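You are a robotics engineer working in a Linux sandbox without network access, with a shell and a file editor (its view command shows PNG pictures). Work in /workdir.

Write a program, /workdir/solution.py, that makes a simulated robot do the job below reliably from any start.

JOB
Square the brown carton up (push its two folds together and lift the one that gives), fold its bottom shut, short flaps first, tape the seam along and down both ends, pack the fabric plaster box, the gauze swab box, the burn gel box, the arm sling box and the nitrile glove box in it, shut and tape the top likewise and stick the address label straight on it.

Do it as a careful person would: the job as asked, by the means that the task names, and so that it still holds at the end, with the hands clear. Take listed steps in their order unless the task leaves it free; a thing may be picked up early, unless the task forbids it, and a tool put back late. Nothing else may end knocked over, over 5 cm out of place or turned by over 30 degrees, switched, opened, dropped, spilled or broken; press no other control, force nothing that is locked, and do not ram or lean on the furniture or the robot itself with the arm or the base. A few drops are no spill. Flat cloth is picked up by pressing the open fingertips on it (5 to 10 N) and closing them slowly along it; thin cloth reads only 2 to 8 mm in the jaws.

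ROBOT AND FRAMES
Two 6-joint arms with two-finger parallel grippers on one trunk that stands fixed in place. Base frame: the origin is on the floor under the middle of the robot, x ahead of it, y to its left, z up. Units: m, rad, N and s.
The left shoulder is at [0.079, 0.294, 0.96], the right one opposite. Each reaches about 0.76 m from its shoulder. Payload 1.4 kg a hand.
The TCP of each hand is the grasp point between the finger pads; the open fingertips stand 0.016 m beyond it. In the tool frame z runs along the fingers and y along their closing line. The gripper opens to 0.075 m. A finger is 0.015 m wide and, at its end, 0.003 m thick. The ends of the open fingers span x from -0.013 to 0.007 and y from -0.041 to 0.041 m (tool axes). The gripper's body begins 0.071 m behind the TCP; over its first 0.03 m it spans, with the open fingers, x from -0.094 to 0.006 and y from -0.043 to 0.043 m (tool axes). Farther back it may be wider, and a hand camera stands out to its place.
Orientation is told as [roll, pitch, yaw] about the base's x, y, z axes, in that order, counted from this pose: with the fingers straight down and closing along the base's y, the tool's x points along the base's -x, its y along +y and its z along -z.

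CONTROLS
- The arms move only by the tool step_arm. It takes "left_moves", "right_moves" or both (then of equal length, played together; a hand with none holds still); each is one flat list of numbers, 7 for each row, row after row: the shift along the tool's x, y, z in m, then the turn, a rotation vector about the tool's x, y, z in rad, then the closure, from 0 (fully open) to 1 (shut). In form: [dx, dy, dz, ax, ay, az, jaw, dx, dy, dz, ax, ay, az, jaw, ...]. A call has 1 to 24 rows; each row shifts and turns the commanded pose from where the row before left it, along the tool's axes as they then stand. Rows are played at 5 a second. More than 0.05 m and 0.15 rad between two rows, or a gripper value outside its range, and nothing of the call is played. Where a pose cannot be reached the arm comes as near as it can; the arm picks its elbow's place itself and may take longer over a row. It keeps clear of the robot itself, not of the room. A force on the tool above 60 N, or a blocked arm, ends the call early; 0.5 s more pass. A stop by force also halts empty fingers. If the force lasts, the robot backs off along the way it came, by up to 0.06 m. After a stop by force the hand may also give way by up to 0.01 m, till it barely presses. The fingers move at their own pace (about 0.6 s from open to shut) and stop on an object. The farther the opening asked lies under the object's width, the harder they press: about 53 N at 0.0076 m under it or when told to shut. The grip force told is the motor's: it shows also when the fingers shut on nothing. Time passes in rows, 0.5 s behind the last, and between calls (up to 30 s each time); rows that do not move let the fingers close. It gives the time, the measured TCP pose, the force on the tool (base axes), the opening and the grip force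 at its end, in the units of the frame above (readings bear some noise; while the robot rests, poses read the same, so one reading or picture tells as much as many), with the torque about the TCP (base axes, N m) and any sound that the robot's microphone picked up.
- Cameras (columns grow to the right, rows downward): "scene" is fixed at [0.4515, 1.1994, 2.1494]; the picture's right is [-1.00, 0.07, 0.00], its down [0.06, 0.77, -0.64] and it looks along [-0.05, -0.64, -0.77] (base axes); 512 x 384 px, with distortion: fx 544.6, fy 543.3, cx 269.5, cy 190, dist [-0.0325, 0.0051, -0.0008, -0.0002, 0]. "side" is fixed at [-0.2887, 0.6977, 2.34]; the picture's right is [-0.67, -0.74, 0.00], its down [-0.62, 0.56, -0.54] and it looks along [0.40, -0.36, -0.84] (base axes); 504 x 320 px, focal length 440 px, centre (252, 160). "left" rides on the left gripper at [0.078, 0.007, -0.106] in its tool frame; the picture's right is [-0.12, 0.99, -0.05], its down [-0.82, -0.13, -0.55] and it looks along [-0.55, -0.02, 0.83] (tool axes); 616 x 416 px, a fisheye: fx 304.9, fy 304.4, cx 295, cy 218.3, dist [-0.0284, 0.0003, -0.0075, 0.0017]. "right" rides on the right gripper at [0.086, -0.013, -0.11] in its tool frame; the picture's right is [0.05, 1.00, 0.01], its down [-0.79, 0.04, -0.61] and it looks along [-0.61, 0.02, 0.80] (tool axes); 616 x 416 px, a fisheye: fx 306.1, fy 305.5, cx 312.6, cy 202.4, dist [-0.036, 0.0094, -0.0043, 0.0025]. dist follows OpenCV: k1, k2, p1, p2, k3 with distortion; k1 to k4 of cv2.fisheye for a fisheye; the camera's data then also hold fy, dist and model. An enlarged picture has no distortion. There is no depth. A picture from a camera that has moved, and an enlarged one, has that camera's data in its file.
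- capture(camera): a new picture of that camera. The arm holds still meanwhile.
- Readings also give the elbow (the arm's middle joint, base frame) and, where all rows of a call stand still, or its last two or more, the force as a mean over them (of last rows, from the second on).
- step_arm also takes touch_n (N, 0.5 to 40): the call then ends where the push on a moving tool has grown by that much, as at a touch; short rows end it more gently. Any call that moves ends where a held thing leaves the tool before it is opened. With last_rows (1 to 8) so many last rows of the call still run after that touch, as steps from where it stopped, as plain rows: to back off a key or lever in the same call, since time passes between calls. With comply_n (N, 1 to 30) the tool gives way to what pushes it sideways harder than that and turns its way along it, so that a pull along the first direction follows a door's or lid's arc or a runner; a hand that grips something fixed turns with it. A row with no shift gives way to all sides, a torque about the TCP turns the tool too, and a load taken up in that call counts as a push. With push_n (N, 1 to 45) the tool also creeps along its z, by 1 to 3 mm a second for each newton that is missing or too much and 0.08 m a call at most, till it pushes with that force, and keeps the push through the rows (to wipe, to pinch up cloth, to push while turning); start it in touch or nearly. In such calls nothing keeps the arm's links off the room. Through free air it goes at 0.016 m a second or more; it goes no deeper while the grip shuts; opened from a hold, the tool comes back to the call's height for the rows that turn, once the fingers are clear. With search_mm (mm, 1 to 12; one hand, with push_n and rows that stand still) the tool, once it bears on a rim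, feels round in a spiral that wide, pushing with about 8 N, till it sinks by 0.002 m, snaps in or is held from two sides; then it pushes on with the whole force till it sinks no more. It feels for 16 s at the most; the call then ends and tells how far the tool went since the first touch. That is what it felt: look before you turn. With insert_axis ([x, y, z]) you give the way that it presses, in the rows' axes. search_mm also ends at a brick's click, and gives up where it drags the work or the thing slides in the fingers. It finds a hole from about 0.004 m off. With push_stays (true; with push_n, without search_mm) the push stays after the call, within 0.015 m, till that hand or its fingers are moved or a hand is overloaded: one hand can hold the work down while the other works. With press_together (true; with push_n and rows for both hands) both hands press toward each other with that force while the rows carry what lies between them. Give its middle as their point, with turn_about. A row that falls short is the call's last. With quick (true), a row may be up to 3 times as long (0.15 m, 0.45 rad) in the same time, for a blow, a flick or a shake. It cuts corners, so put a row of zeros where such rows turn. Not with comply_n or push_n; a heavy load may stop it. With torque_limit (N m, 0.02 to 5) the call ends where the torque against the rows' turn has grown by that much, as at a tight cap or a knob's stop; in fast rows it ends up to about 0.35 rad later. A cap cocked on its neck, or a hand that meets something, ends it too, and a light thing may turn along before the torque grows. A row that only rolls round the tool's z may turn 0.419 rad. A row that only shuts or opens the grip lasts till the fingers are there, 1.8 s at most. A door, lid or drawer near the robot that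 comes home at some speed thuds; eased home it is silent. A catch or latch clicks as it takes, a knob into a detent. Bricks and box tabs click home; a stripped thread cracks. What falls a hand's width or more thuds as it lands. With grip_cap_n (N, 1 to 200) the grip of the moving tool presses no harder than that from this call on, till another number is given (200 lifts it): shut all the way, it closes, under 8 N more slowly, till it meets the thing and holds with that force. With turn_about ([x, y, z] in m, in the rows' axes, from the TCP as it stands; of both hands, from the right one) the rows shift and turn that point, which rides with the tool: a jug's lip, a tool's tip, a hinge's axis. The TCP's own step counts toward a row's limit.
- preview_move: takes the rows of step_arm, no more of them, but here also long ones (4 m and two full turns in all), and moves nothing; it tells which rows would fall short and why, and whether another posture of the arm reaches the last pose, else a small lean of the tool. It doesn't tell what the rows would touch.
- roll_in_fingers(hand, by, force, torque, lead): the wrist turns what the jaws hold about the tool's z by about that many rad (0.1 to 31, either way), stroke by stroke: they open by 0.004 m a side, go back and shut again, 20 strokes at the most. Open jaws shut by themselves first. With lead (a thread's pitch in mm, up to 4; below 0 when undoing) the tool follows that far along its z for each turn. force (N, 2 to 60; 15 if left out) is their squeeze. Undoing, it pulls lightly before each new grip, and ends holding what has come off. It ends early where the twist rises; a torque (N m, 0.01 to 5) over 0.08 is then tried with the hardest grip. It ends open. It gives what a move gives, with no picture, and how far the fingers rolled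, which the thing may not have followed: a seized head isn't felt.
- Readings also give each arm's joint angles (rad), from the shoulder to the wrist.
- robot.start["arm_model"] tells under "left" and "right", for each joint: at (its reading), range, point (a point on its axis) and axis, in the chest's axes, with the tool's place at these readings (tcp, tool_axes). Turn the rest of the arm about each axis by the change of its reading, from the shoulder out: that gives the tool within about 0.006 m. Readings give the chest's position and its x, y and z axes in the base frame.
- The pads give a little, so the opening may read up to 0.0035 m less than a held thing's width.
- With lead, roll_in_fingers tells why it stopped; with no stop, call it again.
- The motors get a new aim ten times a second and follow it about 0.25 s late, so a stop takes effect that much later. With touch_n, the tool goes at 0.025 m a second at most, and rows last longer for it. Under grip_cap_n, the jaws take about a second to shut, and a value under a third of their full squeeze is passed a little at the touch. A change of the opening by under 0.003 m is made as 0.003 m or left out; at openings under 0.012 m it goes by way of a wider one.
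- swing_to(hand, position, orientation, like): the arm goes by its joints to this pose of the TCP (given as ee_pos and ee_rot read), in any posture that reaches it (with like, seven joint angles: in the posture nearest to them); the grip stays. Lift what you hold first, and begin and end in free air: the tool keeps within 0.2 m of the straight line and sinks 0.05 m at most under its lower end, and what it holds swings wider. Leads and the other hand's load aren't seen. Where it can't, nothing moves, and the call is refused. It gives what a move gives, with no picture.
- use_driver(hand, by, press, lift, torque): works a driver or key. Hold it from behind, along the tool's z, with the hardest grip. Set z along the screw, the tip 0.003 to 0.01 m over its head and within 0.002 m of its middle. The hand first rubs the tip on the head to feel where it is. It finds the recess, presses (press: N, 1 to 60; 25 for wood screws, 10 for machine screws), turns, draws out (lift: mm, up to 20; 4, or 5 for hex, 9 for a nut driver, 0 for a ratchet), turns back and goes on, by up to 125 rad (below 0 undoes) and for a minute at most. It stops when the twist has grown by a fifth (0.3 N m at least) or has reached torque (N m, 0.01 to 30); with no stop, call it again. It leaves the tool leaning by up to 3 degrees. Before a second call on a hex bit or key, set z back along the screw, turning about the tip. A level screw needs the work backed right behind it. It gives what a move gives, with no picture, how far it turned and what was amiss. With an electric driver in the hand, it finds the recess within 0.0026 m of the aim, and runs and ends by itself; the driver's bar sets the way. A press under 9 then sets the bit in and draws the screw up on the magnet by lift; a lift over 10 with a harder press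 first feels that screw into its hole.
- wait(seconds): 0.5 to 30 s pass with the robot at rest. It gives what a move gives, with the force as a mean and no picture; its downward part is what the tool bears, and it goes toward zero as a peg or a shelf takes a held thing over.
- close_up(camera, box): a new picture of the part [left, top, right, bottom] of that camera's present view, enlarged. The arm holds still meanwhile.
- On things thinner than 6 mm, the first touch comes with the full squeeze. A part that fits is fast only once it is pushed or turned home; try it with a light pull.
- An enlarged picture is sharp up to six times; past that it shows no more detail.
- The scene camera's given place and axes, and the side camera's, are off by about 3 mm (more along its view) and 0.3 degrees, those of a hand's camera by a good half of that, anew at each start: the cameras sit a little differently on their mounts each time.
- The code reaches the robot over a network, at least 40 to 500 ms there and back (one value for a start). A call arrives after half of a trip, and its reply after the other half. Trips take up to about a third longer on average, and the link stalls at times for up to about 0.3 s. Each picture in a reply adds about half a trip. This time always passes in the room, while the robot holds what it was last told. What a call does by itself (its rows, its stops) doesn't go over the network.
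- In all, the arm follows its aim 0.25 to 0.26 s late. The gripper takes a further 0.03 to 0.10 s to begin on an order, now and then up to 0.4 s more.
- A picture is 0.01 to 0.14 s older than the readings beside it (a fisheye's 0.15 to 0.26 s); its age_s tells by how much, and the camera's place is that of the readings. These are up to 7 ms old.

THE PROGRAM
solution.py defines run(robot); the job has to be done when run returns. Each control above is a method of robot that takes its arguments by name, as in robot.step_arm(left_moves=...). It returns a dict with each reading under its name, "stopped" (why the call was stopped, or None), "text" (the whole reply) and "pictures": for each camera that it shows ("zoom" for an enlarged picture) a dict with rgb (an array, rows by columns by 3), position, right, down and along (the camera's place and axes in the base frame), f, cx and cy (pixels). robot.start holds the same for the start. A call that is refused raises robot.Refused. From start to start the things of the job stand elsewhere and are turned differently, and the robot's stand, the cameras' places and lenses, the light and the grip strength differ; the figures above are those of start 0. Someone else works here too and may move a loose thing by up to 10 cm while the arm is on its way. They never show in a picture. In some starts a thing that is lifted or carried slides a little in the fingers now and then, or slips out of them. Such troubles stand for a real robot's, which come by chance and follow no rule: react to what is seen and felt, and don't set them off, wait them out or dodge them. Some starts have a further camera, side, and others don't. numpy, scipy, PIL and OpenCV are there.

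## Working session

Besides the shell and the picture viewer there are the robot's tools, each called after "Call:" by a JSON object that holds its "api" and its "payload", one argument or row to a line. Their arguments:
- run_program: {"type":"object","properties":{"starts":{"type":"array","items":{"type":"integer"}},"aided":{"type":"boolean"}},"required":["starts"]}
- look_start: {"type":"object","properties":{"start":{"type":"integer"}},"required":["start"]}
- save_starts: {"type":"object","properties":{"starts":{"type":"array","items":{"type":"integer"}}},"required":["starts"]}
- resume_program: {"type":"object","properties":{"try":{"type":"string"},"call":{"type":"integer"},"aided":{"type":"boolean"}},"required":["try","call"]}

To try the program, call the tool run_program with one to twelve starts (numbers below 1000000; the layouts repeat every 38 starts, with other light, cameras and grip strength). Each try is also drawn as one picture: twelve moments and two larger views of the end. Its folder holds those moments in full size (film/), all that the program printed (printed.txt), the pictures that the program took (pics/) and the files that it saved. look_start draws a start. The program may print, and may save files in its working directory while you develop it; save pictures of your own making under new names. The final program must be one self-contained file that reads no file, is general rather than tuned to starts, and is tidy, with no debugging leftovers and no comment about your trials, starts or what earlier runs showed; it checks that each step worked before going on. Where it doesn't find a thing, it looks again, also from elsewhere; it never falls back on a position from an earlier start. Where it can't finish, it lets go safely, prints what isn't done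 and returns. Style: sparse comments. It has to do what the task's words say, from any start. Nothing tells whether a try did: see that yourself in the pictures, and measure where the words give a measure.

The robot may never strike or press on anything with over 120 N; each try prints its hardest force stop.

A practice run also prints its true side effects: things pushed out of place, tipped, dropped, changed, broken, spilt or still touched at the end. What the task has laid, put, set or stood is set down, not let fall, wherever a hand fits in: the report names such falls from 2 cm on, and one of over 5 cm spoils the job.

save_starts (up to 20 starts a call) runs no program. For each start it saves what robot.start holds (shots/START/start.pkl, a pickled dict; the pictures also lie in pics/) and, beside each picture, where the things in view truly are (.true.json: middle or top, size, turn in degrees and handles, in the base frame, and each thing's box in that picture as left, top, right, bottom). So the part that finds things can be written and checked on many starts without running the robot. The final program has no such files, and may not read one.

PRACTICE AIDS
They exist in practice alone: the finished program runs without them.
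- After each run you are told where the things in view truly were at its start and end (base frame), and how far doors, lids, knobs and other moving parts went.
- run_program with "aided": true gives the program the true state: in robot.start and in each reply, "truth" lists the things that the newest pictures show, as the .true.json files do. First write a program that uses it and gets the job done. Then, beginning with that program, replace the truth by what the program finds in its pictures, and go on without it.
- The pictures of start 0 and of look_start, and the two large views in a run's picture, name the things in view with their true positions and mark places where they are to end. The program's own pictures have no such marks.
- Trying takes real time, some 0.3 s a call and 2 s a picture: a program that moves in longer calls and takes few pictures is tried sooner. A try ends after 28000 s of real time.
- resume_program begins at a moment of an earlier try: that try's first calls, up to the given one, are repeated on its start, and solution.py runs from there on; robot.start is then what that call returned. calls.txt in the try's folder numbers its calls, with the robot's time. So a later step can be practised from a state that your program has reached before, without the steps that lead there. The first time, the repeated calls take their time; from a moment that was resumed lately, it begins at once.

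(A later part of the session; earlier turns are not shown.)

```bash
cd /workdir && cat src/55_square.py && cat src/85_layout.py
```

```text
# ---------------------------------------------------------------- squaring the carton

CREASE = 0.35
TIP_THICKNESS = 0.0032
FOLD_HEIGHTS = cycle((0.0098, 0.0087, 0.0108, 0.0077))


def corner_first(push, side):
    """Tool axes that lead with the front corner of one fingertip."""
    x, y, z = (ANY_AXES.mT @ push).T * vec(1, side, 1)[:, None]
    return ANY_AXES[(x > 0.15) & (y > 0.15) & (z - 0.14 * y > 0.1)]


def tip_corner(hand):
    return vec(0.007, -hand.side * TIP_THICKNESS, 0.016)


def opening_stages(carton):
    """The lying carton as it slides to the right and opens, to a little past square."""
    shears = [carton.shear] + [shear for shear in rad([32, 60, 85, 108]) if shear > carton.shear + 0.2]
    slides = 0.075 * (np.cos(carton.shear) - np.maximum(np.cos(shears), 0))
    return [replace(carton, T=carton.T @ pose(slide * X), shear=shear) for slide, shear in zip(slides, shears)]


def fold_way(hand, stages, room):
    """Poses that keep a fingertip's corner in a fold. The left hand leans so that the other finger, on the table, sets its height."""
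    k, side = (1 - hand.side) // 2, -hand.side
    stations = []
    for stage in stages:
        fold, opposite = stage.folds_at()[[k, 1 - k]]
        axes = corner_first(unit((opposite - fold) * (1, 1, k)), side)
        if stage is stages[0] and fold[2] < opposite[2] + 0.02:
            rise = side * axes[:, 2, 1]
            axes = axes[(rise > 0.3 + 0.2 * (1 - k)) & (rise < 0.6) & (axes[:, 2, 0] < -0.05)]
        stations.append((touching(fold, axes, tip_corner(hand)), eased(room[:1] + stage.blocks(), 0.004) + room[1:] + TRUNK))
    return best_way(hand, stations, 0, room=0.008)


class Squeeze:
    """Both hands at the lying carton's two folds."""

    def __init__(self, rig, bench):
        self.rig, self.bench, self.stages = rig, bench, opening_stages(bench.carton)
        self.along, self.axes = bench.carton.T[:3, 0], {}
        self.beside = {rig.left: -0.008 * self.along, rig.right: 0.014 * self.along}
        for hand in rig.hands:
            self.axes[hand] = [T[:3, :3] for T in feasible(*fold_way(hand, self.stages, bench.room(Carton)), "push the carton's folds")]
            rig.grip(hand, 0)
            reach(rig, hand, self.aim(hand, 0, 0, lift=0.03).T, bench.room(), way=Z)
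        self.stages = opening_stages(bench.confirm(bench.carton))
        self.is_flat = self.stages[0].folds_at()[1, 2] < bench.table + 0.025

    def aim(self, hand, n, push, down=0.0, lift=0.0):
        fold, opposite = self.stages[n].folds_at()[::hand.side]
        return Aim(touching(fold + self.beside[hand] + lift * Z, self.axes[hand][n], tip_corner(hand)), None,
                   push * unit(opposite - fold) - down * (fold[2] < self.bench.table + 0.025) * Z, tip_corner(hand))

    def move(self, *how, speed=0.06):
        """Returns how much nearer each other the fingertips are than they should be."""
        self.rig.move({hand: [self.aim(hand, *how)] for hand in self.rig.hands}, speed)
        return (self.rig.right.miss - self.rig.left.miss) @ self.along

    def plant(self):
        """Set both hands on the table. The left one stays there; the right one only takes its fold's height from it."""
        left, right = self.rig.hands
        self.move(0, 0, 0, 0.008)
        for hand in self.rig.hands:
            self.rig.settle(hand, 0.002)
        self.beside[right] -= 0.005 * Z
        self.move(0, 1, 4, speed=0.03)
        self.beside[left] -= left.miss
        if self.is_flat:
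            self.beside[right] += (next(FOLD_HEIGHTS) - 2 * TIP_THICKNESS * self.axes[right][0][2, 1]) * Z - right.miss

    def meet(self):
        """Close in with the right hand, through the air, till the carton lies between the fingertips."""
        left, right = self.rig.hands
        lift = 0.0
        for _ in range(26):
            self.rig.move({left: [self.aim(left, 0, 2.5, 6)], right: [self.aim(right, 0, 0, 0, lift)]}, 0.02)
            too_high, behind = lift - right.miss[2], -right.miss @ self.along
            if behind > 0.014 or (self.beside[right] - self.beside[left]) @ self.along + behind < -0.004:
                break
            lift -= 0.7 * too_high
            self.beside[right] -= (0.003 if abs(too_high) < 0.0012 else 0.001) * self.along
        self.beside[right] += ((self.beside[left] - self.beside[right]) @ self.along - 0.005) * self.along

    def open(self):
        """Push the folds together, lifting the right one. Tells whether the carton gave; if not, it is laid down again."""
        for n, stage in enumerate(self.stages):
            lever = LENGTH * WIDTH * np.sin(stage.shear) / norm(np.subtract(*stage.folds_at()))
            for push in (11, 14, 17, 20) if stage.shear < rad(40) else vec(1, 2, 3) * CREASE / lever:
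                ahead = self.move(n, push, 0, 0.003) + 0.0004 * push
                if ahead > (0.075 if n or not self.is_flat else 0.026):
                    raise Failed("a finger slipped off a fold")
                if ahead > (-0.006 if n == 1 and self.is_flat else -0.025):
                    break
            else:
                self.move(0, 5, 0, 0.003)
                self.move(0, 0, 0, 0.003)
                return False
            for hand in self.rig.hands:
                self.beside[hand] = self.beside[hand] * (1, 1, 0) - max(self.rig.left.miss @ self.along - 0.005, 0) * self.along
        return True

    def overbend(self, seconds):
        """Hold the carton bent far past square for a while, since it springs back."""
        rig, along, (left, right) = self.rig, self.along, self.rig.hands
        last = replace(self.stages[-1], T=shifted(self.stages[-1].T, self.beside[left] @ along * along))
        corner, hinge = tip_corner(right), at(last.T, (LENGTH / 2, WIDTH / 2, 0))
        arm = at(right.goal.T, corner) - hinge

        def bent(shear, down):
            place = hinge + turn(last.T[:3, 2], last.shear - rad(shear)) @ arm
            return Aim(touching(place, self.axes[right][-1], corner), None, -down * (Z + 0.2 * along), corner)

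        self.bench.note(replace(last, shear=rad(88)))
        rig.go(right, bent(115, 5), speed=0.04)
        rig.go(left, left.goal.T)
        withdraw(rig, left, self.bench.room(Carton) + replace(last, shear=rad(135)).blocks(), way=0.3 * Z - along)
        rig.go(right, bent(125, 4), bent(136, 5), speed=0.04)
        rig.call("wait", seconds=seconds)
        rig.go(right, bent(120, 1.5), bent(105, 1), bent(90, 0), speed=0.04)


def push_folds(rig, bench, seconds):
    squeeze = Squeeze(rig, bench)
    squeeze.plant()
    squeeze.meet()
    if squeeze.open():
        squeeze.overbend(seconds)
    for hand in rig.hands:
        withdraw(rig, hand, bench.room(), way=Z - hand.side * squeeze.along)
    stand_clear(rig, bench)
    found = bench.find(bench.carton, *squeeze.stages[-3::-1], spread=doubt(0.012, 0.12))
    if rad(50) < found.shear < rad(89):
        upright = replace(found, shear=rad(92))
        same_top = shifted(upright.T, (found.folds_at() - upright.folds_at())[1] * (1, 1, 0))
        bench.find(found, replace(upright, T=same_top), spread=doubt(0.012, 0.12))


def shift_flat(rig, bench, goal):
    """Push the flat carton along and across, to a place."""
    for axis, half in ((0, (LENGTH + WIDTH) / 2), (2, LONG_PIVOT + FLAP)):
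        carton = bench.carton
        step = carton.T[:3, axis] * ((goal - carton.T[:3, 3]) @ carton.T[:3, axis])
        if norm(step) > 0.015:
            spot = carton.folds_at().mean(axis=0) - (half + 0.012) * unit(step)
            overhangs = bench.margin(spot) < 0.01
            shove(rig, bench, carton, vec(*spot[:2], bench.table + 0.004 * overhangs), step + 0.008 * unit(step), 2 * (not overhangs), 0.5)


def square(rig, bench):
    """The flat carton gives only where a fingertip meets its fold within a millimetre or two."""
    for _ in range(6):
        if bench.carton.shear < rad(82):
            push_folds(rig, bench, 12 if bench.carton.shear < rad(68) else 20)
    if bench.carton.shear < rad(82):
        raise Failed("the carton does not stay square")


# ---------------------------------------------------------------- sharing out the table

def crowded(grounds, zone, things):
    """For each level frame, how many of the things lie in a zone that is built over it."""
    return sum(clearance(placed(inv(grounds) @ thing.T, thing.balls()), [zone]) < 0.004 for thing in things)


class Layout:
    """Where the carton is to stand for each piece of work, and where the gun lies meanwhile."""

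    def __init__(self, rig, bench):
        self.rig, self.bench = rig, bench
        self.fixed = bench.room(Carton, GUN, *BOXES)
        self.folding, self.taping = {}, {}
        bench.zones = {Carton.name: []}
        for end in (BOTTOM, TOP):
            mouth = Mouth(standing(Carton(pose()).sealed(BOTTOM) if end == TOP else Carton(pose()), pose(), end))
            self.taping[end] = self.place_taping(Mouth(mouth.folded(FLAT, FLAT, FLAT)))
            self.folding[end] = self.place_folding(mouth, self.taping[end])
        self.packing = Mouth(mouth.moved_to(self.folding[TOP]))
        bench.zones[Carton.name] += self.packing.carton.blocks()
        self.keep_squaring_free(self.place_squaring(self.fixed))
        if not passes(self.place_gun, [box for box in bench.boxes if grasp_costs(rig, box, box.T, bench.room(box)).min() < 100]):
            self.place_gun(bench.boxes)

    def place(self, balls, liking, check, reach):
        zone = Block(pose(), 2 * vec(HALF_WIDTH + 0.025, HALF + reach, 0.06))
        middle = self.bench.carton.folds_at().mean(axis=0)
        ground = choose_ground(self.bench, balls, self.fixed, lambda grounds: liking(grounds) + 8 * np.abs(grounds[:, 1, 3] - middle[1])
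                               + crowded(grounds, zone, self.bench.boxes), check, "work on the carton")
        self.bench.zones[Carton.name].append(replace(zone, T=ground))
        return ground

    def place_taping(self, mouth, most=3.5):
        left, right = self.rig.hands
        stations, askew = gun_stations(mouth), nudged(pose(), (-0.006, 0.006, 0, 0.06))

        def liking(grounds):
            T = grounds[:, None] @ np.array([*stations, askew @ stations[5]]) @ GUN.holds()[0][FOR_TAPING, None, None]
            near_trunk = np.minimum(unease(right, T[:, :, [5, -1]], TRUNK, 0.02, 0.02), (1e4, 5)).sum(axis=2)
            taping = (unease(right, T[:, :, :-1], [], None).max(axis=2) + near_trunk).min(axis=0)
            holding = unease(left, grounds @ touching(mouth.place(0.03, 0.01, 0.05), flap_holding_axes(mouth)), [], None)
            on_gun = crowded(grounds, Block(pose(), 2 * vec(HALF_WIDTH, HALF, 0.1)), [self.bench.gun]) * (mouth.end == TOP)
            yaw_lacks = rad(55) + 2 * (grounds[:, 1, 3] + 0.05) - np.arcsin(grounds[:, 1, 0])
            return taping + 2 * holding + 3 * on_gun + 8 * np.maximum(yaw_lacks, 0) + 100 * (yaw_lacks > 0.45)

        def check(ground):
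            check_taping(self.rig, Mouth(mouth.moved_to(ground)), self.fixed, most)
            return ground

        balls = np.vstack([carton_balls(mouth.carton), *placed(stations[[0, 5]], GUN.balls())])
        try:
            return self.place(balls, liking, check, 0.08 if mouth.end == TOP else 0.025)
        except NoRoom:
            return self.place_taping(feasible(mouth, 10 * most, "tape the carton"), 2 * most)

    def place_folding(self, mouth, taping, leeway=0.01):
        errors = np.array([nudged(pose(), error) for error in ((0, 0, 0, 0), (0.012, 0.012, 0, -0.1), (0.012, -0.012, 0, 0.1))])

        def liking(grounds):
            holding = unease(self.rig.right, grounds[:, None] @ errors @ over_short_flaps(mouth, 0.02), [], None)
            return holding[:, 0] + np.minimum(holding[:, 1:], 4).sum(axis=1) + 15 * effort(grounds, taping)

        def check(ground):
            check_flaps(self.rig, Mouth(mouth.moved_to(nudged(ground, leeway * vec(-1, -1, 0, 5)))), self.fixed)
            hold = check_flaps(self.rig, Mouth(mouth.moved_to(ground)), self.fixed)
            drag = between(ground, taping, (0.5, 1)) @ inv(ground) @ hold
            return feasible(ground, unease(self.rig.left, drag, self.fixed + TRUNK, CARD).max(), "draw the carton along")

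        try:
            return self.place(carton_balls(mouth.carton), liking, check, 0.035)
        except NoRoom:
            return self.place_folding(feasible(mouth, 100 * (not leeway), "fold the flaps"), taping, 0)

    def place_squaring(self, room):
        """The flat carton, shifted as little as will let it be squared and stood up."""
        flat = self.bench.carton
        for along, away in sorted(product((0, 0.03, 0.06, 0.09, -0.04, -0.08), (0, 0.03, 0.05, 0.08, -0.04)), key=lambda by: norm(vec(*by) - 0.01)):
            carton = replace(flat, T=flat.T @ pose((along, 0, away)))
            stages = opening_stages(replace(carton, T=carton.T @ pose((-0.004, 0, -0.006))))
            lying = replace(stages[-1], shear=FLAT)
            if (all(fold_way(hand, stages, room)[1] < 100 for hand in self.rig.hands)
                    and passes(rolling_way, self.rig, lying, standing(lying, self.folding[BOTTOM], BOTTOM), room)):
                return carton
        return flat

    def keep_squaring_free(self, flat):
        stages = opening_stages(flat)
        zones = eased(self.bench.carton.blocks() + flat.blocks(), -0.01)
        for hand in self.rig.hands:
            plans = [fold_way(hand, stages, room) for room in (self.bench.room(Carton, GUN), self.fixed)]
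            way, _ = plans[0] if plans[0][-1] < plans[1][-1] + 1.5 else plans[1]
            way.append(shifted(way[0], -0.01 * hand.side * flat.T[:3, 0]))
            zones.append(low_part(Cluster(np.vstack(placed(np.array(way), tool_balls(0)))), self.bench))
        self.bench.zones["squaring"] = zones

    def place_gun(self, loose):
        rig, bench, gun = self.rig, self.bench, self.bench.gun
        first = grasp_costs(rig, gun, gun.T, bench.room(GUN, Carton, *loose))
        place, _, cost = find_place(rig, bench, gun, first, TAPING_GRASPS, bench.room(GUN, *loose) + bench.kept_free(gun), loose)
        self.rest = feasible(place, cost, "turn the tape gun round")
        bench.zones[GUN.name] = eased(replace(gun, T=place).blocks(), -0.012) + [replace(gun, T=place).finger_room]

    def make_room(self):
        """Move the boxes that are in the way or would be out of reach behind the carton, as far as they can be moved now."""
        rig, bench = self.rig, self.bench
        for _, name in product(range(3), [box.name for box in bench.boxes]):
            box = bench.things[name]
            if lies_in(box, bench.kept_free(box)) or grasp_costs(rig, box, box.T, self.fixed + self.packing.carton.blocks()).min() > 100:
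                then = np.min([packing_costs(rig, box, self.packing, slot, {})[1].min(axis=0) for slot in open_slots({})], axis=0)
                passes(put_aside, rig, bench, box, np.minimum(then, then.min() + 5))

    def square_up(self):
        rig, bench = self.rig, self.bench
        if bench.carton.shear < rad(10):
            flat = self.place_squaring(self.fixed + bench.gun.blocks())
            self.keep_squaring_free(flat)
            self.make_room()
            shift_flat(rig, bench, flat.T[:3, 3])
        square(rig, bench)
        del bench.zones["squaring"]

    def ready_gun(self):
        """Lay the gun out of the way, turned so that it can be taken for taping."""
        rig, bench = self.rig, self.bench
        self.make_room()
        if lies_in(replace(GUN, T=self.rest), bench.others(GUN)):
            self.place_gun([])
        bring(rig, bench, GUN, self.rest[None], grasp_costs(rig, GUN, self.rest[None], bench.room(GUN)))

    def return_gun(self):
        rig, bench, home = self.rig, self.bench, self.bench.homes[GUN.name]
        offs = np.array(list(product((0, -0.014, 0.014), (0, -0.014, 0.014), (0,), (0, -0.2, 0.2))))
        places = np.array([nudged(home, off) for off in offs])
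        bench.zones = {}
        for _ in range(3):
            costs = grasp_costs(rig, GUN, places, bench.room(GUN)) + norm(offs * (100, 100, 0, 7))[:, None, None]
            costs[clearance(placed(places, GUN.balls()), bench.others(GUN)) < 0.008] = 1e4
            if costs.min() < 100:
                return bring(rig, bench, GUN, places, costs)
            bench.find(bench.carton)
            start = swivel(rig, bench).ground()
            needed = eased(replace(GUN, T=home).blocks(), -0.01) + [Block(home @ pose(-0.1 * X), vec(0.2, 0.13, 0.2))]
            slide(rig, bench, lambda grounds: 25 * effort(grounds, start), needed)
        raise Failed("the tape gun's place is not free")
```

```bash
cd /workdir && cat src/70_tape.py
```

```text
# ---------------------------------------------------------------- taping

TAB, PIN = 0.05, 16.0
ASIDE = vec(1.2, 0.6, 1.2, 1.1, 0, 0)
FIRST_SLANT, LAST_SLANT, CUT_SLANT = rad(-6), rad(54), rad(30)


def gun_at(mouth, along, up, slant):
    """The gun's pose for a place of its roller."""
    return pose(mouth.place(along, 0, up), aim(-mouth.out, dipped(-mouth.along, FLAT - slant))) @ pose(-ROLLER)


def on_face(face, place, lift=0.0):
    """The roller's place and the gun's slant on one of the three faces, so far along the tape from the middle of the top."""
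    lift += ROLLER_RADIUS
    along, up = ((-HALF - lift, place + HALF), (place, lift), (HALF + lift, HALF - place))[face]
    return along, up, np.interp(place, (-0.07, 0.09), (FIRST_SLANT, LAST_SLANT))


def gun_stations(mouth):
    """Poses of the gun along its run: three while the left hand holds the flaps, then one, then three while it braces the carton."""
    return np.array([gun_at(mouth, *station) for station in (
        on_face(0, -HALF - TAB, 0.04), on_face(1, 0.012 - HALF), on_face(1, -0.04), (HALF + 0.008, 0.016, LAST_SLANT),
        on_face(2, HALF + 0.01, 0.004), on_face(2, HALF + TAB), (HALF + 0.016, -TAB, CUT_SLANT + 0.07))])


def with_gun(rig, stations, hold):
    return [Cluster(np.vstack([rig.right.obstacle(T @ hold, GUN.size[1]).balls, placed(T, GUN.balls())])) for T in stations]


def taping_costs(rig, mouth, room):
    costs = grasp_costs(rig, GUN, gun_stations(mouth), room + [rig.left.obstacle(rig.left.tool(ASIDE))], GUN.size[1]).max(axis=0)
    holds = GUN.holds()[0]
    costs[0] = costs[:, (holds[:, 0, 0] < 0.9) | (holds[:, 0, 2] < -0.1)] = 1e4
    return costs + 3 * holds[:, 0, 2]


def flap_holding_axes(mouth):
    return aim(dipped(-mouth.along, 1.05), mouth.along)


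def bracing_pose(rig, mouth, hold, room):
    """How the left hand can pin the carton down with both fingertips, beside the gun, and at what cost."""
    spots = np.array(list(product((0, 0.03, 0.055, 0.075), (0.03, 0.04, 0.05))))
    axes = (turn(Z, np.arange(40) * np.pi / 20)[:, None] @ DOWN @ turn(Y, rad(vec(-39, -30, -20, 0, 20, 30, 38)))).reshape(-1, 3, 3)
    T = np.vstack([touching(mouth.place(*spot, 0.002), axes) for spot in spots])
    left, stations, out = rig.left, gun_stations(mouth)[4:], np.repeat(spots[:, 1], len(axes))
    cost = unease(left, T, room + TRUNK + with_gun(rig, stations, hold) + mouth.carton.blocks(*mouth.flaps()), STRADDLE, 0.025)
    cost += 20 * (out - 0.03) + 100 * (out + STRADDLE / 2 * np.abs(T[:, :3, 1] @ mouth.out) > 0.072)

    # The robot keeps the arms' ordered postures apart, and under load these are nearer each other than the true ones.
    q = left.joints(T[cost < 100])[0] + left.torques(left.joints(T[cost.argmin()])[0], TIP, -PIN * Z) / STIFFNESS
    raised = [rig.right.obstacle(shifted(station, 0.045 * Z) @ hold, GUN.size[1]) for station in stations]
    tight = 1 - left.clearance(feasible(q, cost.min(), "hold the carton"), raised, STRADDLE, 0.04) / 0.04
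    T, cost = T[cost < 100], cost[cost < 100] + 5 * tight ** 2
    return Aim(T[cost.argmin()], None, -PIN * np.interp(tight[cost.argmin()], (0.7, 1.1), (1, 0.65)) * Z), cost.min()


def check_taping(rig, mouth, room, most):
    costs = taping_costs(rig, mouth, room)[1]
    hold = feasible(GUN.holds()[0][costs.argmin()], costs.min(), "tape the carton")
    holding = touching(mouth.place(0.04), flap_holding_axes(mouth))
    feasible(None, unease(rig.left, holding[None], room + with_gun(rig, gun_stations(mouth)[:3], hold), 0.05)[0], "hold the flaps")
    feasible(None, 100 / most * bracing_pose(rig, mouth, hold, room)[1], "hold the carton with ease")


class Strip:
    """A run of the tape gun over a carton's seam: up the right end, along the top and down the left end."""

    def __init__(self, rig, mouth):
        self.rig, self.hand, self.mouth = rig, rig.right, mouth
        self.roller = at(inv(self.hand.hold), ROLLER)
        self.normals = (-mouth.along, Z, mouth.along)
        self.off, self.extra = np.zeros(3), np.zeros(3)

    def aim(self, along, up, slant, push=0.0):
        return Aim(shifted(gun_at(self.mouth, along, up, slant), self.off) @ self.hand.hold, 0, self.extra + push, self.roller)

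    def on(self, face, place, force=0.0, lift=0.0):
        return self.aim(*on_face(face, place, lift), -force * self.normals[face])

    def go(self, *aims, speed=0.03):
        """Where the left hand bears on the carton, it takes up the roller's sideways push."""
        ways, left = {self.hand: aims}, self.rig.left
        if left.goal.push.any():
            ways[left] = [replace(left.goal, push=left.goal.push - (goal.push - self.hand.goal.push) * (0.8, 0.8, 0)) for goal in aims]
        self.rig.move(ways, speed, 0.3)

    def hover(self, *aims):
        self.extra = np.zeros(3)
        self.go(*[replace(goal, push=self.extra) for goal in (self.hand.goal, *aims)], speed=0.04)
        self.rig.settle(self.hand, 0.002, self.roller)

    def press(self, face, place, force):
        """Roll to a place, easing off if caught on an edge. Tells whether tape came off the roll."""
        normal = self.normals[face]
        self.go(self.on(face, place, force))
        lacking = self.hand.lacking()
        self.extra = self.extra + 0.5 * (lacking - normal * (lacking @ normal))
        self.extra *= 2.5 / max(norm(self.extra), 2.5)
        self.off = self.off - 0.7 * normal * (self.hand.miss @ normal)
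        if norm(self.off) > 0.03:
            raise Failed("the carton gives way to the roller")
        if abs(self.hand.miss @ np.cross(normal, self.mouth.out)) > 0.01:
            self.hover(self.on(face, place + 0.003, lift=0.003))
        return self.rig.hears("rip")

    def roll(self, face, start, end, force, near=0.016):
        """Lay tape along a face till near an end; where it stops coming off the roll, go back and press harder."""
        place, tries = start, 0
        self.laid = start if self.press(face, start, force / 2) else start - 0.005
        while tries < 4:
            if self.press(face, place, force + (0.7, 1.2, 0.7)[face] * tries):
                self.laid = place
            if end - self.laid < near:
                return True
            if place == end or place - self.laid > 0.028:
                tries += 1
                place = max(self.laid, start - 0.003 * tries)
            else:
                place = min(end, place + (0.006 if end - place < 0.04 else 0.009))
        return False

    def cut(self):
        """Tip the gun on to its blade with a light touch, so that the roller lays no more, and press till the tape parts."""
        steps = [(slant, 1.5) for slant in np.linspace(LAST_SLANT, CUT_SLANT, 4)] + [(CUT_SLANT - 0.03 * k, 3 + 0.8 * k) for k in range(7)]
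        for slant, force in steps:
            self.go(self.aim(HALF + ROLLER_RADIUS, -TAB, slant, -force * self.mouth.along))
            parted = self.rig.hears("snap")
            if parted:
                break
        self.extra = np.zeros(3)
        self.rig.move({self.hand: [self.aim(HALF + 0.022, -TAB, slant)], self.rig.left: [self.rig.left.goal.T]})
        return parted


def hold_long_flaps(rig, bench):
    """Bring both long flaps down between the left hand's fingertips, and keep them there."""
    mouth, left = Mouth(bench.carton), rig.left
    flaps, aims = mouth.flaps(mouth.near, mouth.far), []

    def spots(share, radius=0.053):
        frames = [mouth.carton.flap(*flap, share * FLAT + (1 - share) * mouth.carton.folds[flap])[0] for flap in flaps]
        return np.array([at(T, (0, CARD / 2, radius)) for T in frames])

    for share in (*np.linspace(0, 1, 7), 1):
        near, far = spots(share)
        axes = turn(mouth.along, np.arcsin(unit(near - far)[2])) @ flap_holding_axes(mouth)
        aims.append(Aim(touching((near + far) / 2 + 0.04 * mouth.along, axes), min(OPEN_WIDTH, norm(far - near)), -PIN * (0.1 + 0.9 * share) * Z))
    above = Aim(shifted(aims[0].T, np.mean(spots(0, FLAP) - spots(0), axis=0) + 0.01 * Z), OPEN_WIDTH)
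    reach(rig, left, above.T, bench.room(), OPEN_WIDTH, way=Z)
    seen = bench.confirm(mouth.carton).T @ inv(mouth.carton.T)
    above, *aims = (replace(goal, T=seen @ goal.T) for goal in (above, *aims))
    rig.lead({left: [above, *aims]}, 4, True)
    shut = Mouth(bench.carton).folded(FLAT, FLAT, FLAT)
    bench.note(bench.glance(shut, bench.carton, spread=mouth.doubt(0.005, 0.02)) or shut)
    if min(bench.gauge(flaps)) < 1.1:
        rig.go(left, *[Aim(goal.T, goal.gap) for goal in aims[::-1]], above, speed=0.04)
        raise Failed("a long flap is not held down")
    return Mouth(bench.note(Mouth(bench.carton).folded(FLAT, FLAT, FLAT)))


def brace(rig, bench):
    goal, _ = bracing_pose(rig, Mouth(bench.carton), rig.right.hold, bench.room(Carton))
    reach(rig, rig.left, shifted(goal.T, 0.008 * Z), bench.room() + [rig.right.obstacle()], STRADDLE)
    rig.lead({rig.left: [replace(goal, push=-3 * Z), goal]}, 3, True)


def let_go_of_top(rig, bench, way):
    rig.go(rig.left, rig.left.goal.T)
    withdraw(rig, rig.left, bench.room() + [rig.right.obstacle()], way=way)
    return passes(travel, rig, rig.left, rig.left.tool(ASIDE), bench.room())


def lay_strip(rig, bench):
    costs = taping_costs(rig, Mouth(bench.carton), bench.room(Carton, GUN))
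    fetch(rig, bench, GUN, feasible(costs, costs.min(), "tape the carton"))
    travel(rig, rig.right, gun_stations(Mouth(bench.carton))[0] @ rig.right.hold, bench.room())
    rig.settle(rig.right, 0.002)
    bench.see_held(rig.right)
    mouth = hold_long_flaps(rig, bench)
    strip = Strip(rig, mouth)
    strip.hover(strip.on(0, -HALF - TAB, lift=0.004))
    if not strip.roll(0, -HALF - TAB, -HALF - 0.008, 5):
        raise Failed("the tape does not take")
    strip.hover(strip.aim(-HALF - 0.014, 0.008, FIRST_SLANT), strip.aim(-HALF - 0.006, 0.017, FIRST_SLANT),
                strip.on(1, 0.012 - HALF, lift=0.004))
    laid = [strip.roll(1, 0.012 - HALF, -0.036, 6, 0.027)]
    feasible(None, 100 * (not let_go_of_top(rig, bench, Z + mouth.along)), "take the left hand off the seam")
    laid.append(strip.roll(1, strip.laid + 0.005, HALF - 0.009, 7))
    strip.hover(strip.on(1, HALF - 0.011, lift=0.004), strip.aim(HALF + 0.008, 0.016, LAST_SLANT),
                strip.aim(HALF + 0.019, 0.006, LAST_SLANT), strip.on(2, HALF + 0.014, lift=0.004))
    brace(rig, bench)
    laid += [strip.roll(2, HALF + 0.014, HALF + TAB, 5), strip.cut()]
    if all(laid):
        bench.note(mouth.carton.sealed(mouth.end))
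    let_go_of_top(rig, bench, Z + mouth.out)
    withdraw(rig, rig.right, bench.room(), way=Z + 0.6 * mouth.along)


def tape_seam(rig, bench, ground, by_way_of):
    mouth = Mouth(bench.carton)
    if mouth.end not in bench.carton.taped:
        if not (passes(check_taping, rig, Mouth(mouth.folded(FLAT, FLAT, FLAT)), bench.room(Carton, GUN), 100)
                or passes(draw_again, rig, bench, ground)):
            slide(rig, bench, lambda grounds: 100 * effort(grounds, by_way_of))
            draw_again(rig, bench, ground)
        lay_strip(rig, bench)
        put_back(rig, bench, rig.right, TAPING_GRASPS)
    sprung = replace(Mouth(bench.carton).folded(1.45, 0.85, 0.6), taped=bench.carton.taped - {mouth.end})
    if mouth.end not in bench.find(bench.carton, sprung).taped:
        raise Failed("the tape did not take all along the seam")
```

```bash
cd /workdir && cat src/50_handling.py
```

```text
# ---------------------------------------------------------------- taking and laying

HANDY = 14.0


def least(costs):
    return np.unravel_index(costs.argmin(), costs.shape)


def lies_in(thing, zones):
    return clearance(placed(thing.T[None], thing.balls()), zones)[0] < 0.004


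def grasp_costs(rig, thing, places, room, gap=None):
    """Costs by place, hand and hold. The first obstacle is what the thing rests on."""
    holds, dislike = thing.holds()
    obstacles = room and eased(room[:1], 0.01) + room[1:] + TRUNK
    return np.stack([unease(hand, places[..., None, :, :] @ holds, obstacles, gap or thing.opening) + dislike
                     for hand in rig.hands], axis=-2)


def find_place(rig, bench, thing, first, then, room, shunned=()):
    """Where to lay a thing, given what each grasp costs before and after. Returns the place, the grasp and the cost."""
    places = bench.places(np.arange(-thing.half_turn, thing.half_turn, np.pi / 12)) @ pose((thing.T[2, 3] - bench.table) * Z)
    balls = placed(places, thing.balls())
    clear = clearance(balls, room[1:], 0.04)
    margin = bench.margin(balls[:, balls[0, :, 2] - balls[0, :, 3] < bench.table + 0.005]).min(axis=1)
    cost = 4 * (1 - clear / 0.04) ** 2 + 3 * norm((places - thing.T)[:, :3, 3]) + 3 * (margin < 0.03)
    cost += sum(2.0 * (clearance(balls, other.blocks()) < 0.02) for other in shunned)
    fit_ones = (clear > 0.012) & (bench.margin(places[:, :3, 3]) > 0.04) & (margin > 0)
    if not fit_ones.any():
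        return thing.T, None, np.inf
    places, cost = places[fit_ones], cost[fit_ones]
    for obstacles, most, chance in (([], 300, 3), (room, 1, 0)):
        grasps = grasp_costs(rig, thing, places, obstacles)
        total = cost + (grasps + first).min(axis=(1, 2)) + (grasps + then).min(axis=(1, 2))
        keep = np.argsort(total + chance * np.random.default_rng(0).random(len(total)))[:most]
        places, cost = places[keep], cost[keep]
    return places[0], least(grasps[keep[0]] + first), total.min()


def take(rig, bench, thing, grasp):
    hand, hold = rig.hands[grasp[0]], thing.holds()[0][grasp[1]]
    make_way(rig, rig.other(hand), bench.room())
    hover(rig, hand, thing.T @ hold, bench.room(), thing.opening)
    thing = bench.confirm(thing)
    reach(rig, hand, thing.T @ hold, bench.room(), thing.opening)
    gap = rig.grip(hand, 0) if thing.mass else rig.grip_gently(hand, thing.size[1])
    if abs(gap + 0.001 - thing.size[1]) > 0.006:
        bench.lost.add(thing.name)
        raise Failed("the %s was not gripped" % thing.name)
    hand.carry(thing, hold)
    rig.go(hand, shifted(hand.goal.T, 0.015 * Z), speed=0.04)
    withdraw(rig, hand, bench.room(), way=Z)
    if thing.mass:
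        rig.go(hand, shifted(hand.goal.T, 0.015 * Z), speed=0.05, rest=2)
        hand.load = (np.clip(hand.weigh(hand.load[1]), 0.6 * thing.mass, 1.5 * thing.mass), hand.load[1])
    return hand


def set_down(rig, hand, most):
    """Lower what the hand holds till it bears, and ease the pressure."""
    start, free = hand.goal.T, np.clip(hand.miss[2], -0.004, 0.002)
    for down in np.arange(0.004, most + 0.001, 0.004):
        if hand.miss[2] < free - 0.005:
            break
        rig.go(hand, shifted(start, -down * Z), speed=0.02)
    hand.carry()
    rig.go(hand, shifted(hand.goal.T, -hand.miss), speed=0.04, rest=2)


def lay(rig, bench, hand, place):
    thing, room = replace(hand.thing, T=place), bench.room()
    hover(rig, hand, place @ hand.hold, room, way=Z)
    bench.see_held(hand)
    reach(rig, hand, shifted(place, 0.005 * Z) @ hand.hold, room, way=Z)
    if hand.miss[2] < -0.032:
        raise Failed("something keeps the %s from its place" % thing.name)
    set_down(rig, hand, 0.02)
    bench.note(thing)
    rig.grip(hand, min(hand.gap + (0.03 if thing.mass else 0.011), OPEN_WIDTH))
    withdraw(rig, hand, bench.room(), way=Z)


def shove(rig, bench, thing, spot, step, down, lean, outcome=None):
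    """Set shut fingertips on a spot, pressing down with a force, and take the thing a step along the table."""
    moved, room = replace(thing, T=shifted(thing.T, step) if outcome is None else outcome), bench.room(thing)
    stations = [(touching(place, clinging(lean)), eased(room[:1] + state.blocks(), 0.008) + room[1:] + eased(TRUNK, -0.012))
                for place, state in ((spot, thing), (spot + step, moved))]
    way, cost, hand = min(((*best_way(hand, stations, 0, steady=20), hand) for hand in rig.hands), key=lambda plan: plan[1])
    start, end = feasible(way, cost, "reach the " + thing.name)
    make_way(rig, rig.other(hand), bench.room())
    reach(rig, hand, shifted(start, 0.025 * Z), bench.room(), 0, way=Z)
    bench.confirm(thing)
    rig.go(hand, start, Aim(start, 0, -down * Z), Aim(end, 0, down * (unit(step) / 2 - Z)), shifted(end, 0.004 * Z), speed=0.04)
    bench.note(moved)
    withdraw(rig, hand, bench.room(), way=Z)
    return bench.seek(moved)


def draw_nearer(rig, bench, thing):
    """Slide a thing towards the shoulder, pressing as far back on it as can be reached, so that it does not tip."""
    shoulder = min((hand.base for hand in rig.hands), key=lambda base: norm(base - thing.top))
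    steps = turn(Z, vec(0, 0.4, -0.4, 0.8, -0.8)) @ unit((shoulder - thing.top) * (1, 1, 0)) * vec(0.1, 0.07, 0.04)[:, None, None]
    steps = steps.reshape(-1, 3)
    swept = np.concatenate([placed(shifted(thing.T, share * steps), thing.balls()) for share in (0.5, 1)], axis=1)

    def costs():
        clear = clearance(swept, bench.others(thing) + [bench.gun.finger_room] * isinstance(thing, Box), 0.02)
        taking = grasp_costs(rig, thing, shifted(thing.T, steps), bench.room(thing)).min(axis=(1, 2))
        return np.minimum(taking, 10) + 200 * (0.02 - clear) + 20 * (clear < 0) + 20 * norm(steps - steps[0])

    lane = [Cluster(swept[0] + (0, 0, 0, 0.025))]
    for other in bench.boxes:
        if other.name != thing.name and lies_in(other, lane) and costs().min() >= 10:
            passes(relay, rig, bench, other, (0, bench.kept_free(other) + lane + [bench.gun.finger_room]))
    step = steps[costs().argmin()]
    for back in thing.size[1] * vec(0.22, 0, -0.2):
        if passes(shove, rig, bench, thing, thing.top - back * unit(step), step, 4 + 14 * thing.mass, 1.15):
            return
    raise NoRoom("the %s is out of reach" % thing.name)


def bring_within_reach(rig, bench):
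    for _ in range(3):
        for box in bench.boxes:
            if grasp_costs(rig, box, box.T, [bench.top]).min() > 100:
                passes(draw_nearer, rig, bench, box)


def relay(rig, bench, thing, *options):
    """Lay a thing on a free place. Each option tells the next grasp's costs and what else to avoid; the first that can be had counts."""
    first = grasp_costs(rig, thing, thing.T, bench.room(thing))
    for then, avoided in options:
        place, grasp, cost = find_place(rig, bench, thing, first, then, bench.room(thing) + avoided)
        if cost < 100:
            return lay(rig, bench, take(rig, bench, thing, grasp), place)
    raise NoRoom("there is no room to move the " + thing.name)


def free_up(rig, bench, thing):
    """Move a neighbour that keeps the hands from a thing, or else draw the thing out."""
    for other in (*bench.boxes, bench.gun):
        costs = grasp_costs(rig, thing, thing.T, bench.room(thing, other))
        hand, hold = least(costs)
        needed = rig.hands[hand].obstacle(thing.T @ thing.holds()[0][hold], OPEN_WIDTH)
        if costs.min() < 100 and passes(relay, rig, bench, other, (0, bench.kept_free(other) + [low_part(needed, bench)])):
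            return
    draw_nearer(rig, bench, thing)


def low_part(cluster, bench):
    return Cluster(cluster.balls[cluster.balls[:, 2] - cluster.balls[:, 3] < bench.table + 0.065] + (0, 0, 0, 0.008))


def put_aside(rig, bench, thing, then, briefly=False):
    """Get a thing out of the way and fit for the next grasp, if need be by passing it to the other hand."""
    first = grasp_costs(rig, thing, thing.T, bench.room(thing)).min(axis=1, keepdims=True)
    if first.min() > 100:
        free_up(rig, bench, thing)
    else:
        relay(rig, bench, thing, (then, bench.kept_free(thing)), *briefly * [(then, [])], (1e4 * (first < 100), []))


def fetch(rig, bench, thing, then):
    """Take a thing with a grasp that costs little afterwards, laying it down in between if need be. Returns the grasp."""
    for limit in (HANDY, 100, 100, 100, 100):
        thing = bench.things[thing.name]
        total = grasp_costs(rig, thing, thing.T, bench.room(thing)) + then
        if total.min() < min(limit + then.min(), 100):
            take(rig, bench, thing, least(total))
            return least(total)
        put_aside(rig, bench, thing, then, True)
    raise Failed("the %s cannot be taken as needed" % thing.name)


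def bring(rig, bench, thing, places, costs):
    """Bring a thing to one of the places, whose costs are given by place, hand and hold."""
    hand, hold = fetch(rig, bench, thing, feasible(costs.min(axis=0), costs.min(), "lay down the " + thing.name))
    lay(rig, bench, rig.hands[hand], places[costs[:, hand, hold].argmin()])


def put_back(rig, bench, hand, then=0):
    """Lay what a hand holds where it came from or, if it is in the way there, on the nearest free place."""
    thing, room = hand.thing, bench.room() + bench.kept_free(hand.thing)
    first = np.full((2, len(thing.holds()[0])), 1e4)
    first[rig.hands.index(hand), norm((thing.holds()[0] - hand.hold).reshape(-1, 16)).argmin()] = 0
    if lies_in(thing, room[1:]):
        place, _, cost = find_place(rig, bench, thing, first, then, room)
        if cost < 100:
            return lay(rig, bench, hand, place)
    return lay(rig, bench, hand, thing.T)


def stand_clear(rig, bench):
    passes(make_way, rig, rig.right, bench.room())
    for hand in rig.hands:
        make_way(rig, hand, bench.room())


def let_go(rig, bench):
    """Take both hands off the work and park them. Only the label, which would stick anywhere, stays in hand."""
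    def loosen(hand):
        if hand.emptied:
            bench.note(replace(hand.thing, T=shifted(hand.thing.T, (hand.T - hand.thing.T)[:3, 3] * (1, 1, 0))))
            bench.lost.add(hand.thing.name)
            hand.carry()
        if not hand.thing and hand.busy:
            rig.grip(hand, min(hand.gap + 0.03, OPEN_WIDTH))
        withdraw(rig, hand, bench.room() + [rig.other(hand).obstacle()], way=Z if hand.thing else 0.3 * Z - hand.T[:3, 2])

    def park(hand):
        if isinstance(hand.thing, (Box, Gun)):
            put_back(rig, bench, hand)
        make_way(rig, hand, bench.room())

    passes(rig.move, {hand: [hand.T] for hand in rig.hands}, 0.04, but=Failed)
    for _ in range(3):
        hands = sorted(rig.hands, key=lambda hand: hand.thing is not None)
        if all([passes(step, hand, but=Failed) for step, hand in product((loosen, park), hands)]):
            return
```

```bash
cd /workdir && cat dev/py; cat dev/lib.py | head -120; ls runs/133_start178; grep -v " SQ " runs/133_start178/log.txt | cut -c1-220 | tail -40
```

```text
#!/bin/sh
import glob, os, pickle, time, sys, json
for _f in sorted(glob.glob('/workdir/src/[0-9]*.py')): exec(compile(open(_f).read(),_f,'exec'))
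np.set_printoptions(precision=3,suppress=True,linewidth=200)
A=np.array; NOTES=[]; KEEP=[0]
import warnings; warnings.filterwarnings('ignore','Optimal rotation')
def say(*a):
    with open('log.txt','a') as f: print(*a,file=f)
def callers(f=None):
    f=f or sys._getframe(1); out=[]
    while f:
        if '/src/' in f.f_code.co_filename and '20_' not in f.f_code.co_filename and '90_' not in f.f_code.co_filename: out.append('%s:%d'%(f.f_code.co_name,f.f_lineno))
        f=f.f_back
    return '<'.join(out[:3])
def where(e):
    import traceback; return '<'.join('%s:%d'%(t.name,t.lineno) for t in traceback.extract_tb(e.__traceback__)[::-1] if '/src/' in t.filename and t.name not in('feasible','move','go','<lambda>'))
_Rig=Rig
class Rig(_Rig):
    def __init__(s,robot):
        s.n=0; s.T={}; s.fresh=[]; s.t=0; s.take(robot.start); super().__init__(robot)
    def take(s,r):
        s.t=r.get('t',s.t)
        if r.get('truth'):
            s.fresh=s.fresh*KEEP[0]+[t['name'] for t in r['truth']]
            s.T.update({t['name'].replace('brown carton ',''):t for t in r['truth']})
        for k in r:
            if 'heard' in k and r[k]!='rip': say(s.n,'SOUND',r[k])
    def look(s,name,points=None): return super().look(name,points) if s.robot else s.camera(name)
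    def call(s,name,**k):
        if s.robot is None:
            s.n+=1
            for h in s.hands:
                if name=='swing_to' and k['hand']==h.name: h.order=pose(k['position']+h.shift,Rotation.from_euler('xyz',k['orientation']).as_matrix()@DOWN)
                if h.name+'_moves' in k: h.gap=max((1-k[h.name+'_moves'][-1])*OPEN_WIDTH,h.thing.size[1] if isinstance(h.thing,(Box,Gun)) else 0); h.squeeze=5*bool(h.thing)
            s.heard='rip snap'; return {'stopped':None,'text':''}
        try: r=super().call(name,**k)
        except s.robot.Refused as e: say(s.n,'refused',name,e); raise
        s.n+=1; s.take(r)
        s.line=[s.n,name,callers(),r.get('heard') or '']+[l for l in r.get('text','').split('\n') if name=='step_arm' and not l.startswith(('left_','right_','t:','chest','heard','truth')) and 'joints allow' not in l and not l.startswith('stops so')]
        if s.line[4:]: say(s.n,'TEXT',callers(),*[l.replace('out of reach, approached as far as the arm can','OOR')[:170] for l in s.line[4:]])
        if name!='step_arm': s.who()
        if 't' in r: s.last={a:b for a,b in r.items() if a not in('pictures','truth')}
        if r['stopped']: say(s.n,'stopped',r['stopped'],callers())
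        if TR and name=='step_arm' and s.n>=TR['after']:
            n=s.n; txt=TR['fn']() if TR['fn'] else ''
            for cam in TR['cams']:
                c=s.camera(cam); p=TR['p']() if callable(TR['p']) else TR['p']
                v=s.look(cam,A(p)+TR['r']*A([[1,.7,0],[-1,-.7,0],[1,-.7,0],[-1,.7,0]])@c.T[:3,:3].T) if cam in s.fixed else s.look(cam)
                im=cv2.resize((255*(v.rgb[...,::-1]/255.)**.7).astype(np.uint8),(TR['w'],TR['w']*3//4),interpolation=cv2.INTER_AREA); cv2.putText(im,str(n),(2,12),0,.45,(0,255,255),1); TR['ims'].append(im)
            if txt: print(n,txt)
            globals()['MOST_ROWS']=TR['rows']
            if len(TR['ims'])>=TR['most']: untrace(); raise Failed('trace done')
        return r
    def move(s,ways,*a_,**k):
        for h,w in ways.items():
            q,m=h.joints(A([a.T if isinstance(a,Aim) else a for a in w]))
            if m.min()<-0.005: NOTES.append('limit %s %s J%d %.2f'%(h.name[0],callers(),np.minimum(q-LOW,HIGH-q)[m.argmin()].argmin()+1,m.min()))
        try: super().move(ways,*a_,**k); s.ideal()
        finally: s.robot and s.who(*ways)
    def who(s,*hs):
        with open('who.txt','a') as f: print(*s.line,*['%s%s g%.1f F%s e%s'%(h.name[0],mm(h.T[:3,3]),h.gap*1000,h.felt(h.goal.point).round(1),mm(h.miss)) for h in hs],file=f)
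    def grip(s,h,gap,force=200):
        g=super().grip(h,gap,force); f=sys._getframe(1)
        return g if s.robot else CARD if f.f_code.co_name=='pinch_card' else f.f_locals['thing'].size[1] if f.f_code.co_name=='take' else g
    def grip_gently(s,h,w):
        if not s.robot: s.grip(h,w); return w
        n=s.n; g=super().grip_gently(h,w); say(s.n,'GENTLE est %.1f got %.1f %.1fN tries %d'%(w*1e3,g*1e3,h.squeeze,(s.n-n)/2)); return g
    def swing(s,h,T): r=super().swing(h,T); s.ideal(); return r
    def ideal(s):
        for h in s.hands*(s.robot is None):
            q=h.joints(h.goal.T)[0]; h.q=h.joints(h.order)[0]-h.heading*h.stiction+(h.weight(q)-h.torques(q,h.goal.point,h.goal.push))/STIFFNESS; h.told=h.tool(h.q)
    def snap(s,p,r=0.2,cam='scene',tag=None):
        c=s.camera(cam); v=s.look(cam,A(p)+r*A([[1,.7,0],[-1,-.7,0],[1,-.7,0],[-1,.7,0]])@c.T[:3,:3].T)
        if v and s.robot: cv2.imwrite(f's_{s.n:03d}_{tag or cam}.png',v.rgb[...,::-1])
        return v
    def ang(s):
        return ' '.join(''.join(w[0] for w in n.split()[:2])+'=%d'%t['now'] for n,t in sorted(s.T.items()) if 'now' in t and t['name'] in s.fresh)
    def save(s,tag,*more):
        if s.robot is None: return
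        rb=s.robot; s.robot=None; pickle.dump((s,*more),open(f'ck_{tag}.pkl','wb')); s.robot=rb
def load(robot,run,tag):
    o=pickle.load(open(glob.glob(f'/workdir/runs/{run}*/ck_{tag}.pkl')[0],'rb')); o[0].robot=robot; o[0].heard=''
    if robot: o[0].take(robot.start)
    for h in o[0].hands: h.__dict__.setdefault('held',np.zeros((0,4)))
    if not hasattr(h,'park'): choose_parking(o[0],[])
    fix_cast(o[0])
    if len(o)>1:
        o[1].__dict__.setdefault('taped',set()); o[1].__dict__.setdefault('lost',set()); z=o[1].zones
        o[1].__dict__.setdefault('homes',{GUN.name:o[2].home} if len(o)>2 and hasattr(o[2],'home') else {})
        if isinstance(z,list): o[1].zones={u:[b for a,b in z if a==u] for u,_ in z}
    return o if len(o)>1 else o[0]
def tpose(t): return pose(t['centre'],turn(Z,rad(t['yaw'])))
def wire(im,v,T,size,col=(0,255,255),sc=1):
    c=A(list(product((-.5,.5),repeat=3)))
    for i in range(8):
        for j in range(i):
            if np.abs(c[i]-c[j]).sum()==1:
                uv=v.pixels(at(T,np.linspace(c[i],c[j],6)*size)); cv2.polylines(im,[(((uv+.5)*sc-.5)*8).astype(np.int32)],False,col,1,cv2.LINE_AA,3)
def grid(ims,cols,out='/workdir/view/a.png',sc=1):
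    h=max(i.shape[0] for i in ims); w=max(i.shape[1] for i in ims); M=np.zeros((-(-len(ims)//cols)*h,cols*w,3),np.uint8)
    for k,i in enumerate(ims): M[(k//cols)*h:(k//cols)*h+i.shape[0],(k%cols)*w:(k%cols)*w+i.shape[1]]=i
    cv2.imwrite(out,M if sc==1 else cv2.resize(M,None,fx=sc,fy=sc,interpolation=cv2.INTER_AREA))
def ortho(v,T,x0,x1,y0,y1,res=0.0005,step=0.02):
    xs=np.arange(x0,x1,res); ys=np.arange(y1,y0,-res); P=np.stack([*np.meshgrid(xs,ys),np.zeros((len(ys),len(xs)))],-1)
    uv=v.pixels(at(T,P)).astype(np.float32); im=cv2.remap(v.rgb[...,::-1],uv[...,0],uv[...,1],cv2.INTER_LINEAR)
    im=(255*(im/255.)**0.6).astype(np.uint8)
    if step:
        for x in np.arange(np.ceil(x0/step),x1/step)*step:
            cv2.putText(im,'%d'%round(x*1000),(int((x-x0)/res)-10,10),0,0.35,(0,255,255),1)
            for y in np.arange(np.ceil(y0/step),y1/step)*step: cv2.circle(im,(round((x-x0)/res),round((y1-y)/res)),1,(0,255,255),-1)
        for y in np.arange(np.ceil(y0/step),y1/step)*step: cv2.putText(im,'%d'%round(y*1000),(0,int((y1-y)/res)+4),0,0.35,(0,255,255),1)
    return im
BOXN=['fabric plaster box','gauze swab box','burn gel box','arm sling box','nitrile glove box']
def true_carton(b,look=True):
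    P={}
    if look and b.robot is None: return b.lastc
    if look:
        p=getattr(b,'lastc',None); p=A(b.T['brown carton']['centre']) if p is None else p.T[:3,3]
        for cam in b.fixed:
            b.fresh=[]; b.look(cam,p+0.25*A([[1,.7,0],[-1,-.7,0],[1,-.7,0],[-1,.7,0]])@b.fixed[cam].T[:3,:3].T); P.update({n:t for n,t in b.T.items() if t['name'] in b.fresh})
        for cam in (*b.fixed,'left','right'):
calls.txt
ck_0.pkl
ck_1.pkl
ck_2.pkl
ck_cal.pkl
film
film.png
fit
log.txt
pics
printed.txt
s_381_scene.png
s_393_scene.png
s_404_scene.png
s_416_scene.png
s_428_scene.png
solution.py
views.pkl
who.txt
153 SEE burn ge confirm:179<take:48 lesc 59/84 d 3,1,0/1 ERR [-1  2  1]/0 tilt0
159 GENTLE est 31.7 got 31.7 4.9N tries 1
164 SEE burn ge see_held:194<lay:77 scle 57/81 d 0,0,1/0 ERR [-4  4  4]/0 tilt1
180 SEE fabric  confirm:179<take:48 scsi 70/68 d 0,1,0/0 ERR [-4  2 -1]/0 tilt0
184 GENTLE est 45.6 got 46.4 8.9N tries 1
188 SEE fabric  see_held:194<lay:77 ri 76/48 d -1,2,0/0 ERR [ 2  4 -3]/0 tilt1
205 SEE arm sli confirm:179<shove:96 siri 60/67 d 2,-6,-1/0 ERR [-3 -3 -3]/0 tilt0
213 SEE arm sli seek:169<shove:100 sisc 73/88 d -1,1,0/0 ERR [-5  3 -2]/0 tilt0
218 SEE arm sli confirm:179<shove:96 siri 57/71 d 1,-5,-1/0 ERR [-4 -2 -3]/0 tilt0
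226 SEE arm sli seek:169<shove:100 sisc 73/88 d -1,1,0/0 ERR [-5  3 -2]/0 tilt0
== 1 lay the tape gun ready call 226 t=405 real 664 cpu 142
230 SEE arm sli confirm:179<shove:96 siri 60/68 d 2,-5,-1/0 ERR [-4 -2 -3]/0 tilt0
238 SEE arm sli seek:169<shove:100 sisc 72/87 d -1,1,0/0 ERR [-5  3 -2]/0 tilt0
243 SEE arm sli confirm:179<shove:96 siri 57/68 d 1,-5,-1/0 ERR [-4 -3 -3]/0 tilt0
251 SEE arm sli seek:169<shove:100 sisc 73/88 d -1,1,0/0 ERR [-5  3 -2]/0 tilt0
255 SEE arm sli confirm:179<shove:96 siri 60/70 d 2,-5,-1/0 ERR [-3 -2 -3]/0 tilt0
263 SEE arm sli seek:169<shove:100 sisc 73/88 d -1,1,0/0 ERR [-5  3 -2]/0 tilt0
268 SEE tape gu confirm:179<take:48 siri 64/90 d 0,2,0/0 ERR [-4  1 -1]/0 tilt0
278 SEE tape gu see_held:194<lay:77 si 65/71 d 2,-2,2/0 ERR [-3 -1 -3]/0 tilt1
== 2 square the carton call 288 t=498 real 753 cpu 153
293 SEE arm sli confirm:179<shove:96 siri 54/69 d 2,-6,-1/0 ERR [-4 -3 -3]/0 tilt0
301 SEE arm sli seek:169<shove:100 sisc 73/88 d -1,1,0/0 ERR [-5  3 -2]/0 tilt0
308 SEE arm sli confirm:179<shove:96 siri 61/70 d 2,-6,-1/0 ERR [-3 -3 -2]/0 tilt0
316 SEE arm sli seek:169<shove:100 sisc 74/87 d -1,1,0/0 ERR [-5  2 -2]/0 tilt0
320 SEE arm sli confirm:179<shove:96 siri 56/71 d 2,-6,-1/0 ERR [-3 -4 -3]/0 tilt0
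328 SEE arm sli seek:169<shove:100 sisc 73/88 d -1,1,0/0 ERR [-5  2 -2]/0 tilt0
337 SEE carton confirm:179<__init__:52 sile 40/50 d 2,2,0/0 sh=1  ERR -2,2,-1/0 sh2 
372 MISS carton push_folds:137<square:159 sisc 27/83 d -22,94,0/-4 sh=2  ERR -4,4,-1/0 sh76 
378 SEE carton seek:169<find:175 sisc 48/89 d 0,1,0/0 sh=76  ERR -3,1,-1/0 sh76 
380 SEE carton push_folds:141<square:159 sisc 47/91 d 0,0,0/0 sh=76  ERR -3,1,-1/0 sh76 
380 TROUBLE there is no room to push the carton's folds __init__:49<push_folds:129<square:159<square_up:122<persist:29
388 SEE carton review:202 sisc 46/91 d 0,0,0/0 sh=76  ERR -3,1,0/0 sh76 
392 TROUBLE there is no room to push the carton's folds __init__:49<push_folds:129<square:159<square_up:122<persist:29
399 SEE carton review:202 sisc 45/91 d 0,0,0/0 sh=76 ft=-4 ERR -3,1,0/0 sh76 
403 TROUBLE there is no room to push the carton's folds __init__:49<push_folds:129<square:159<square_up:122<persist:29
411 SEE carton review:202 sisc 46/91 d 0,0,0/0 sh=76 ft=-4 ERR -3,1,0/0 sh76 
415 TROUBLE there is no room to push the carton's folds __init__:49<push_folds:129<square:159<square_up:122<persist:29
423 SEE carton review:202 sisc 46/91 d 0,0,0/0 sh=76 ft=-5 ERR -3,1,0/0 sh76 
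427 TROUBLE there is no room to push the carton's folds __init__:49<push_folds:129<square:159<square_up:122<persist:29
FAILED there is no room to push the carton's folds __init__:49<push_folds:129<square:159<square_up:122<persist:29 
```

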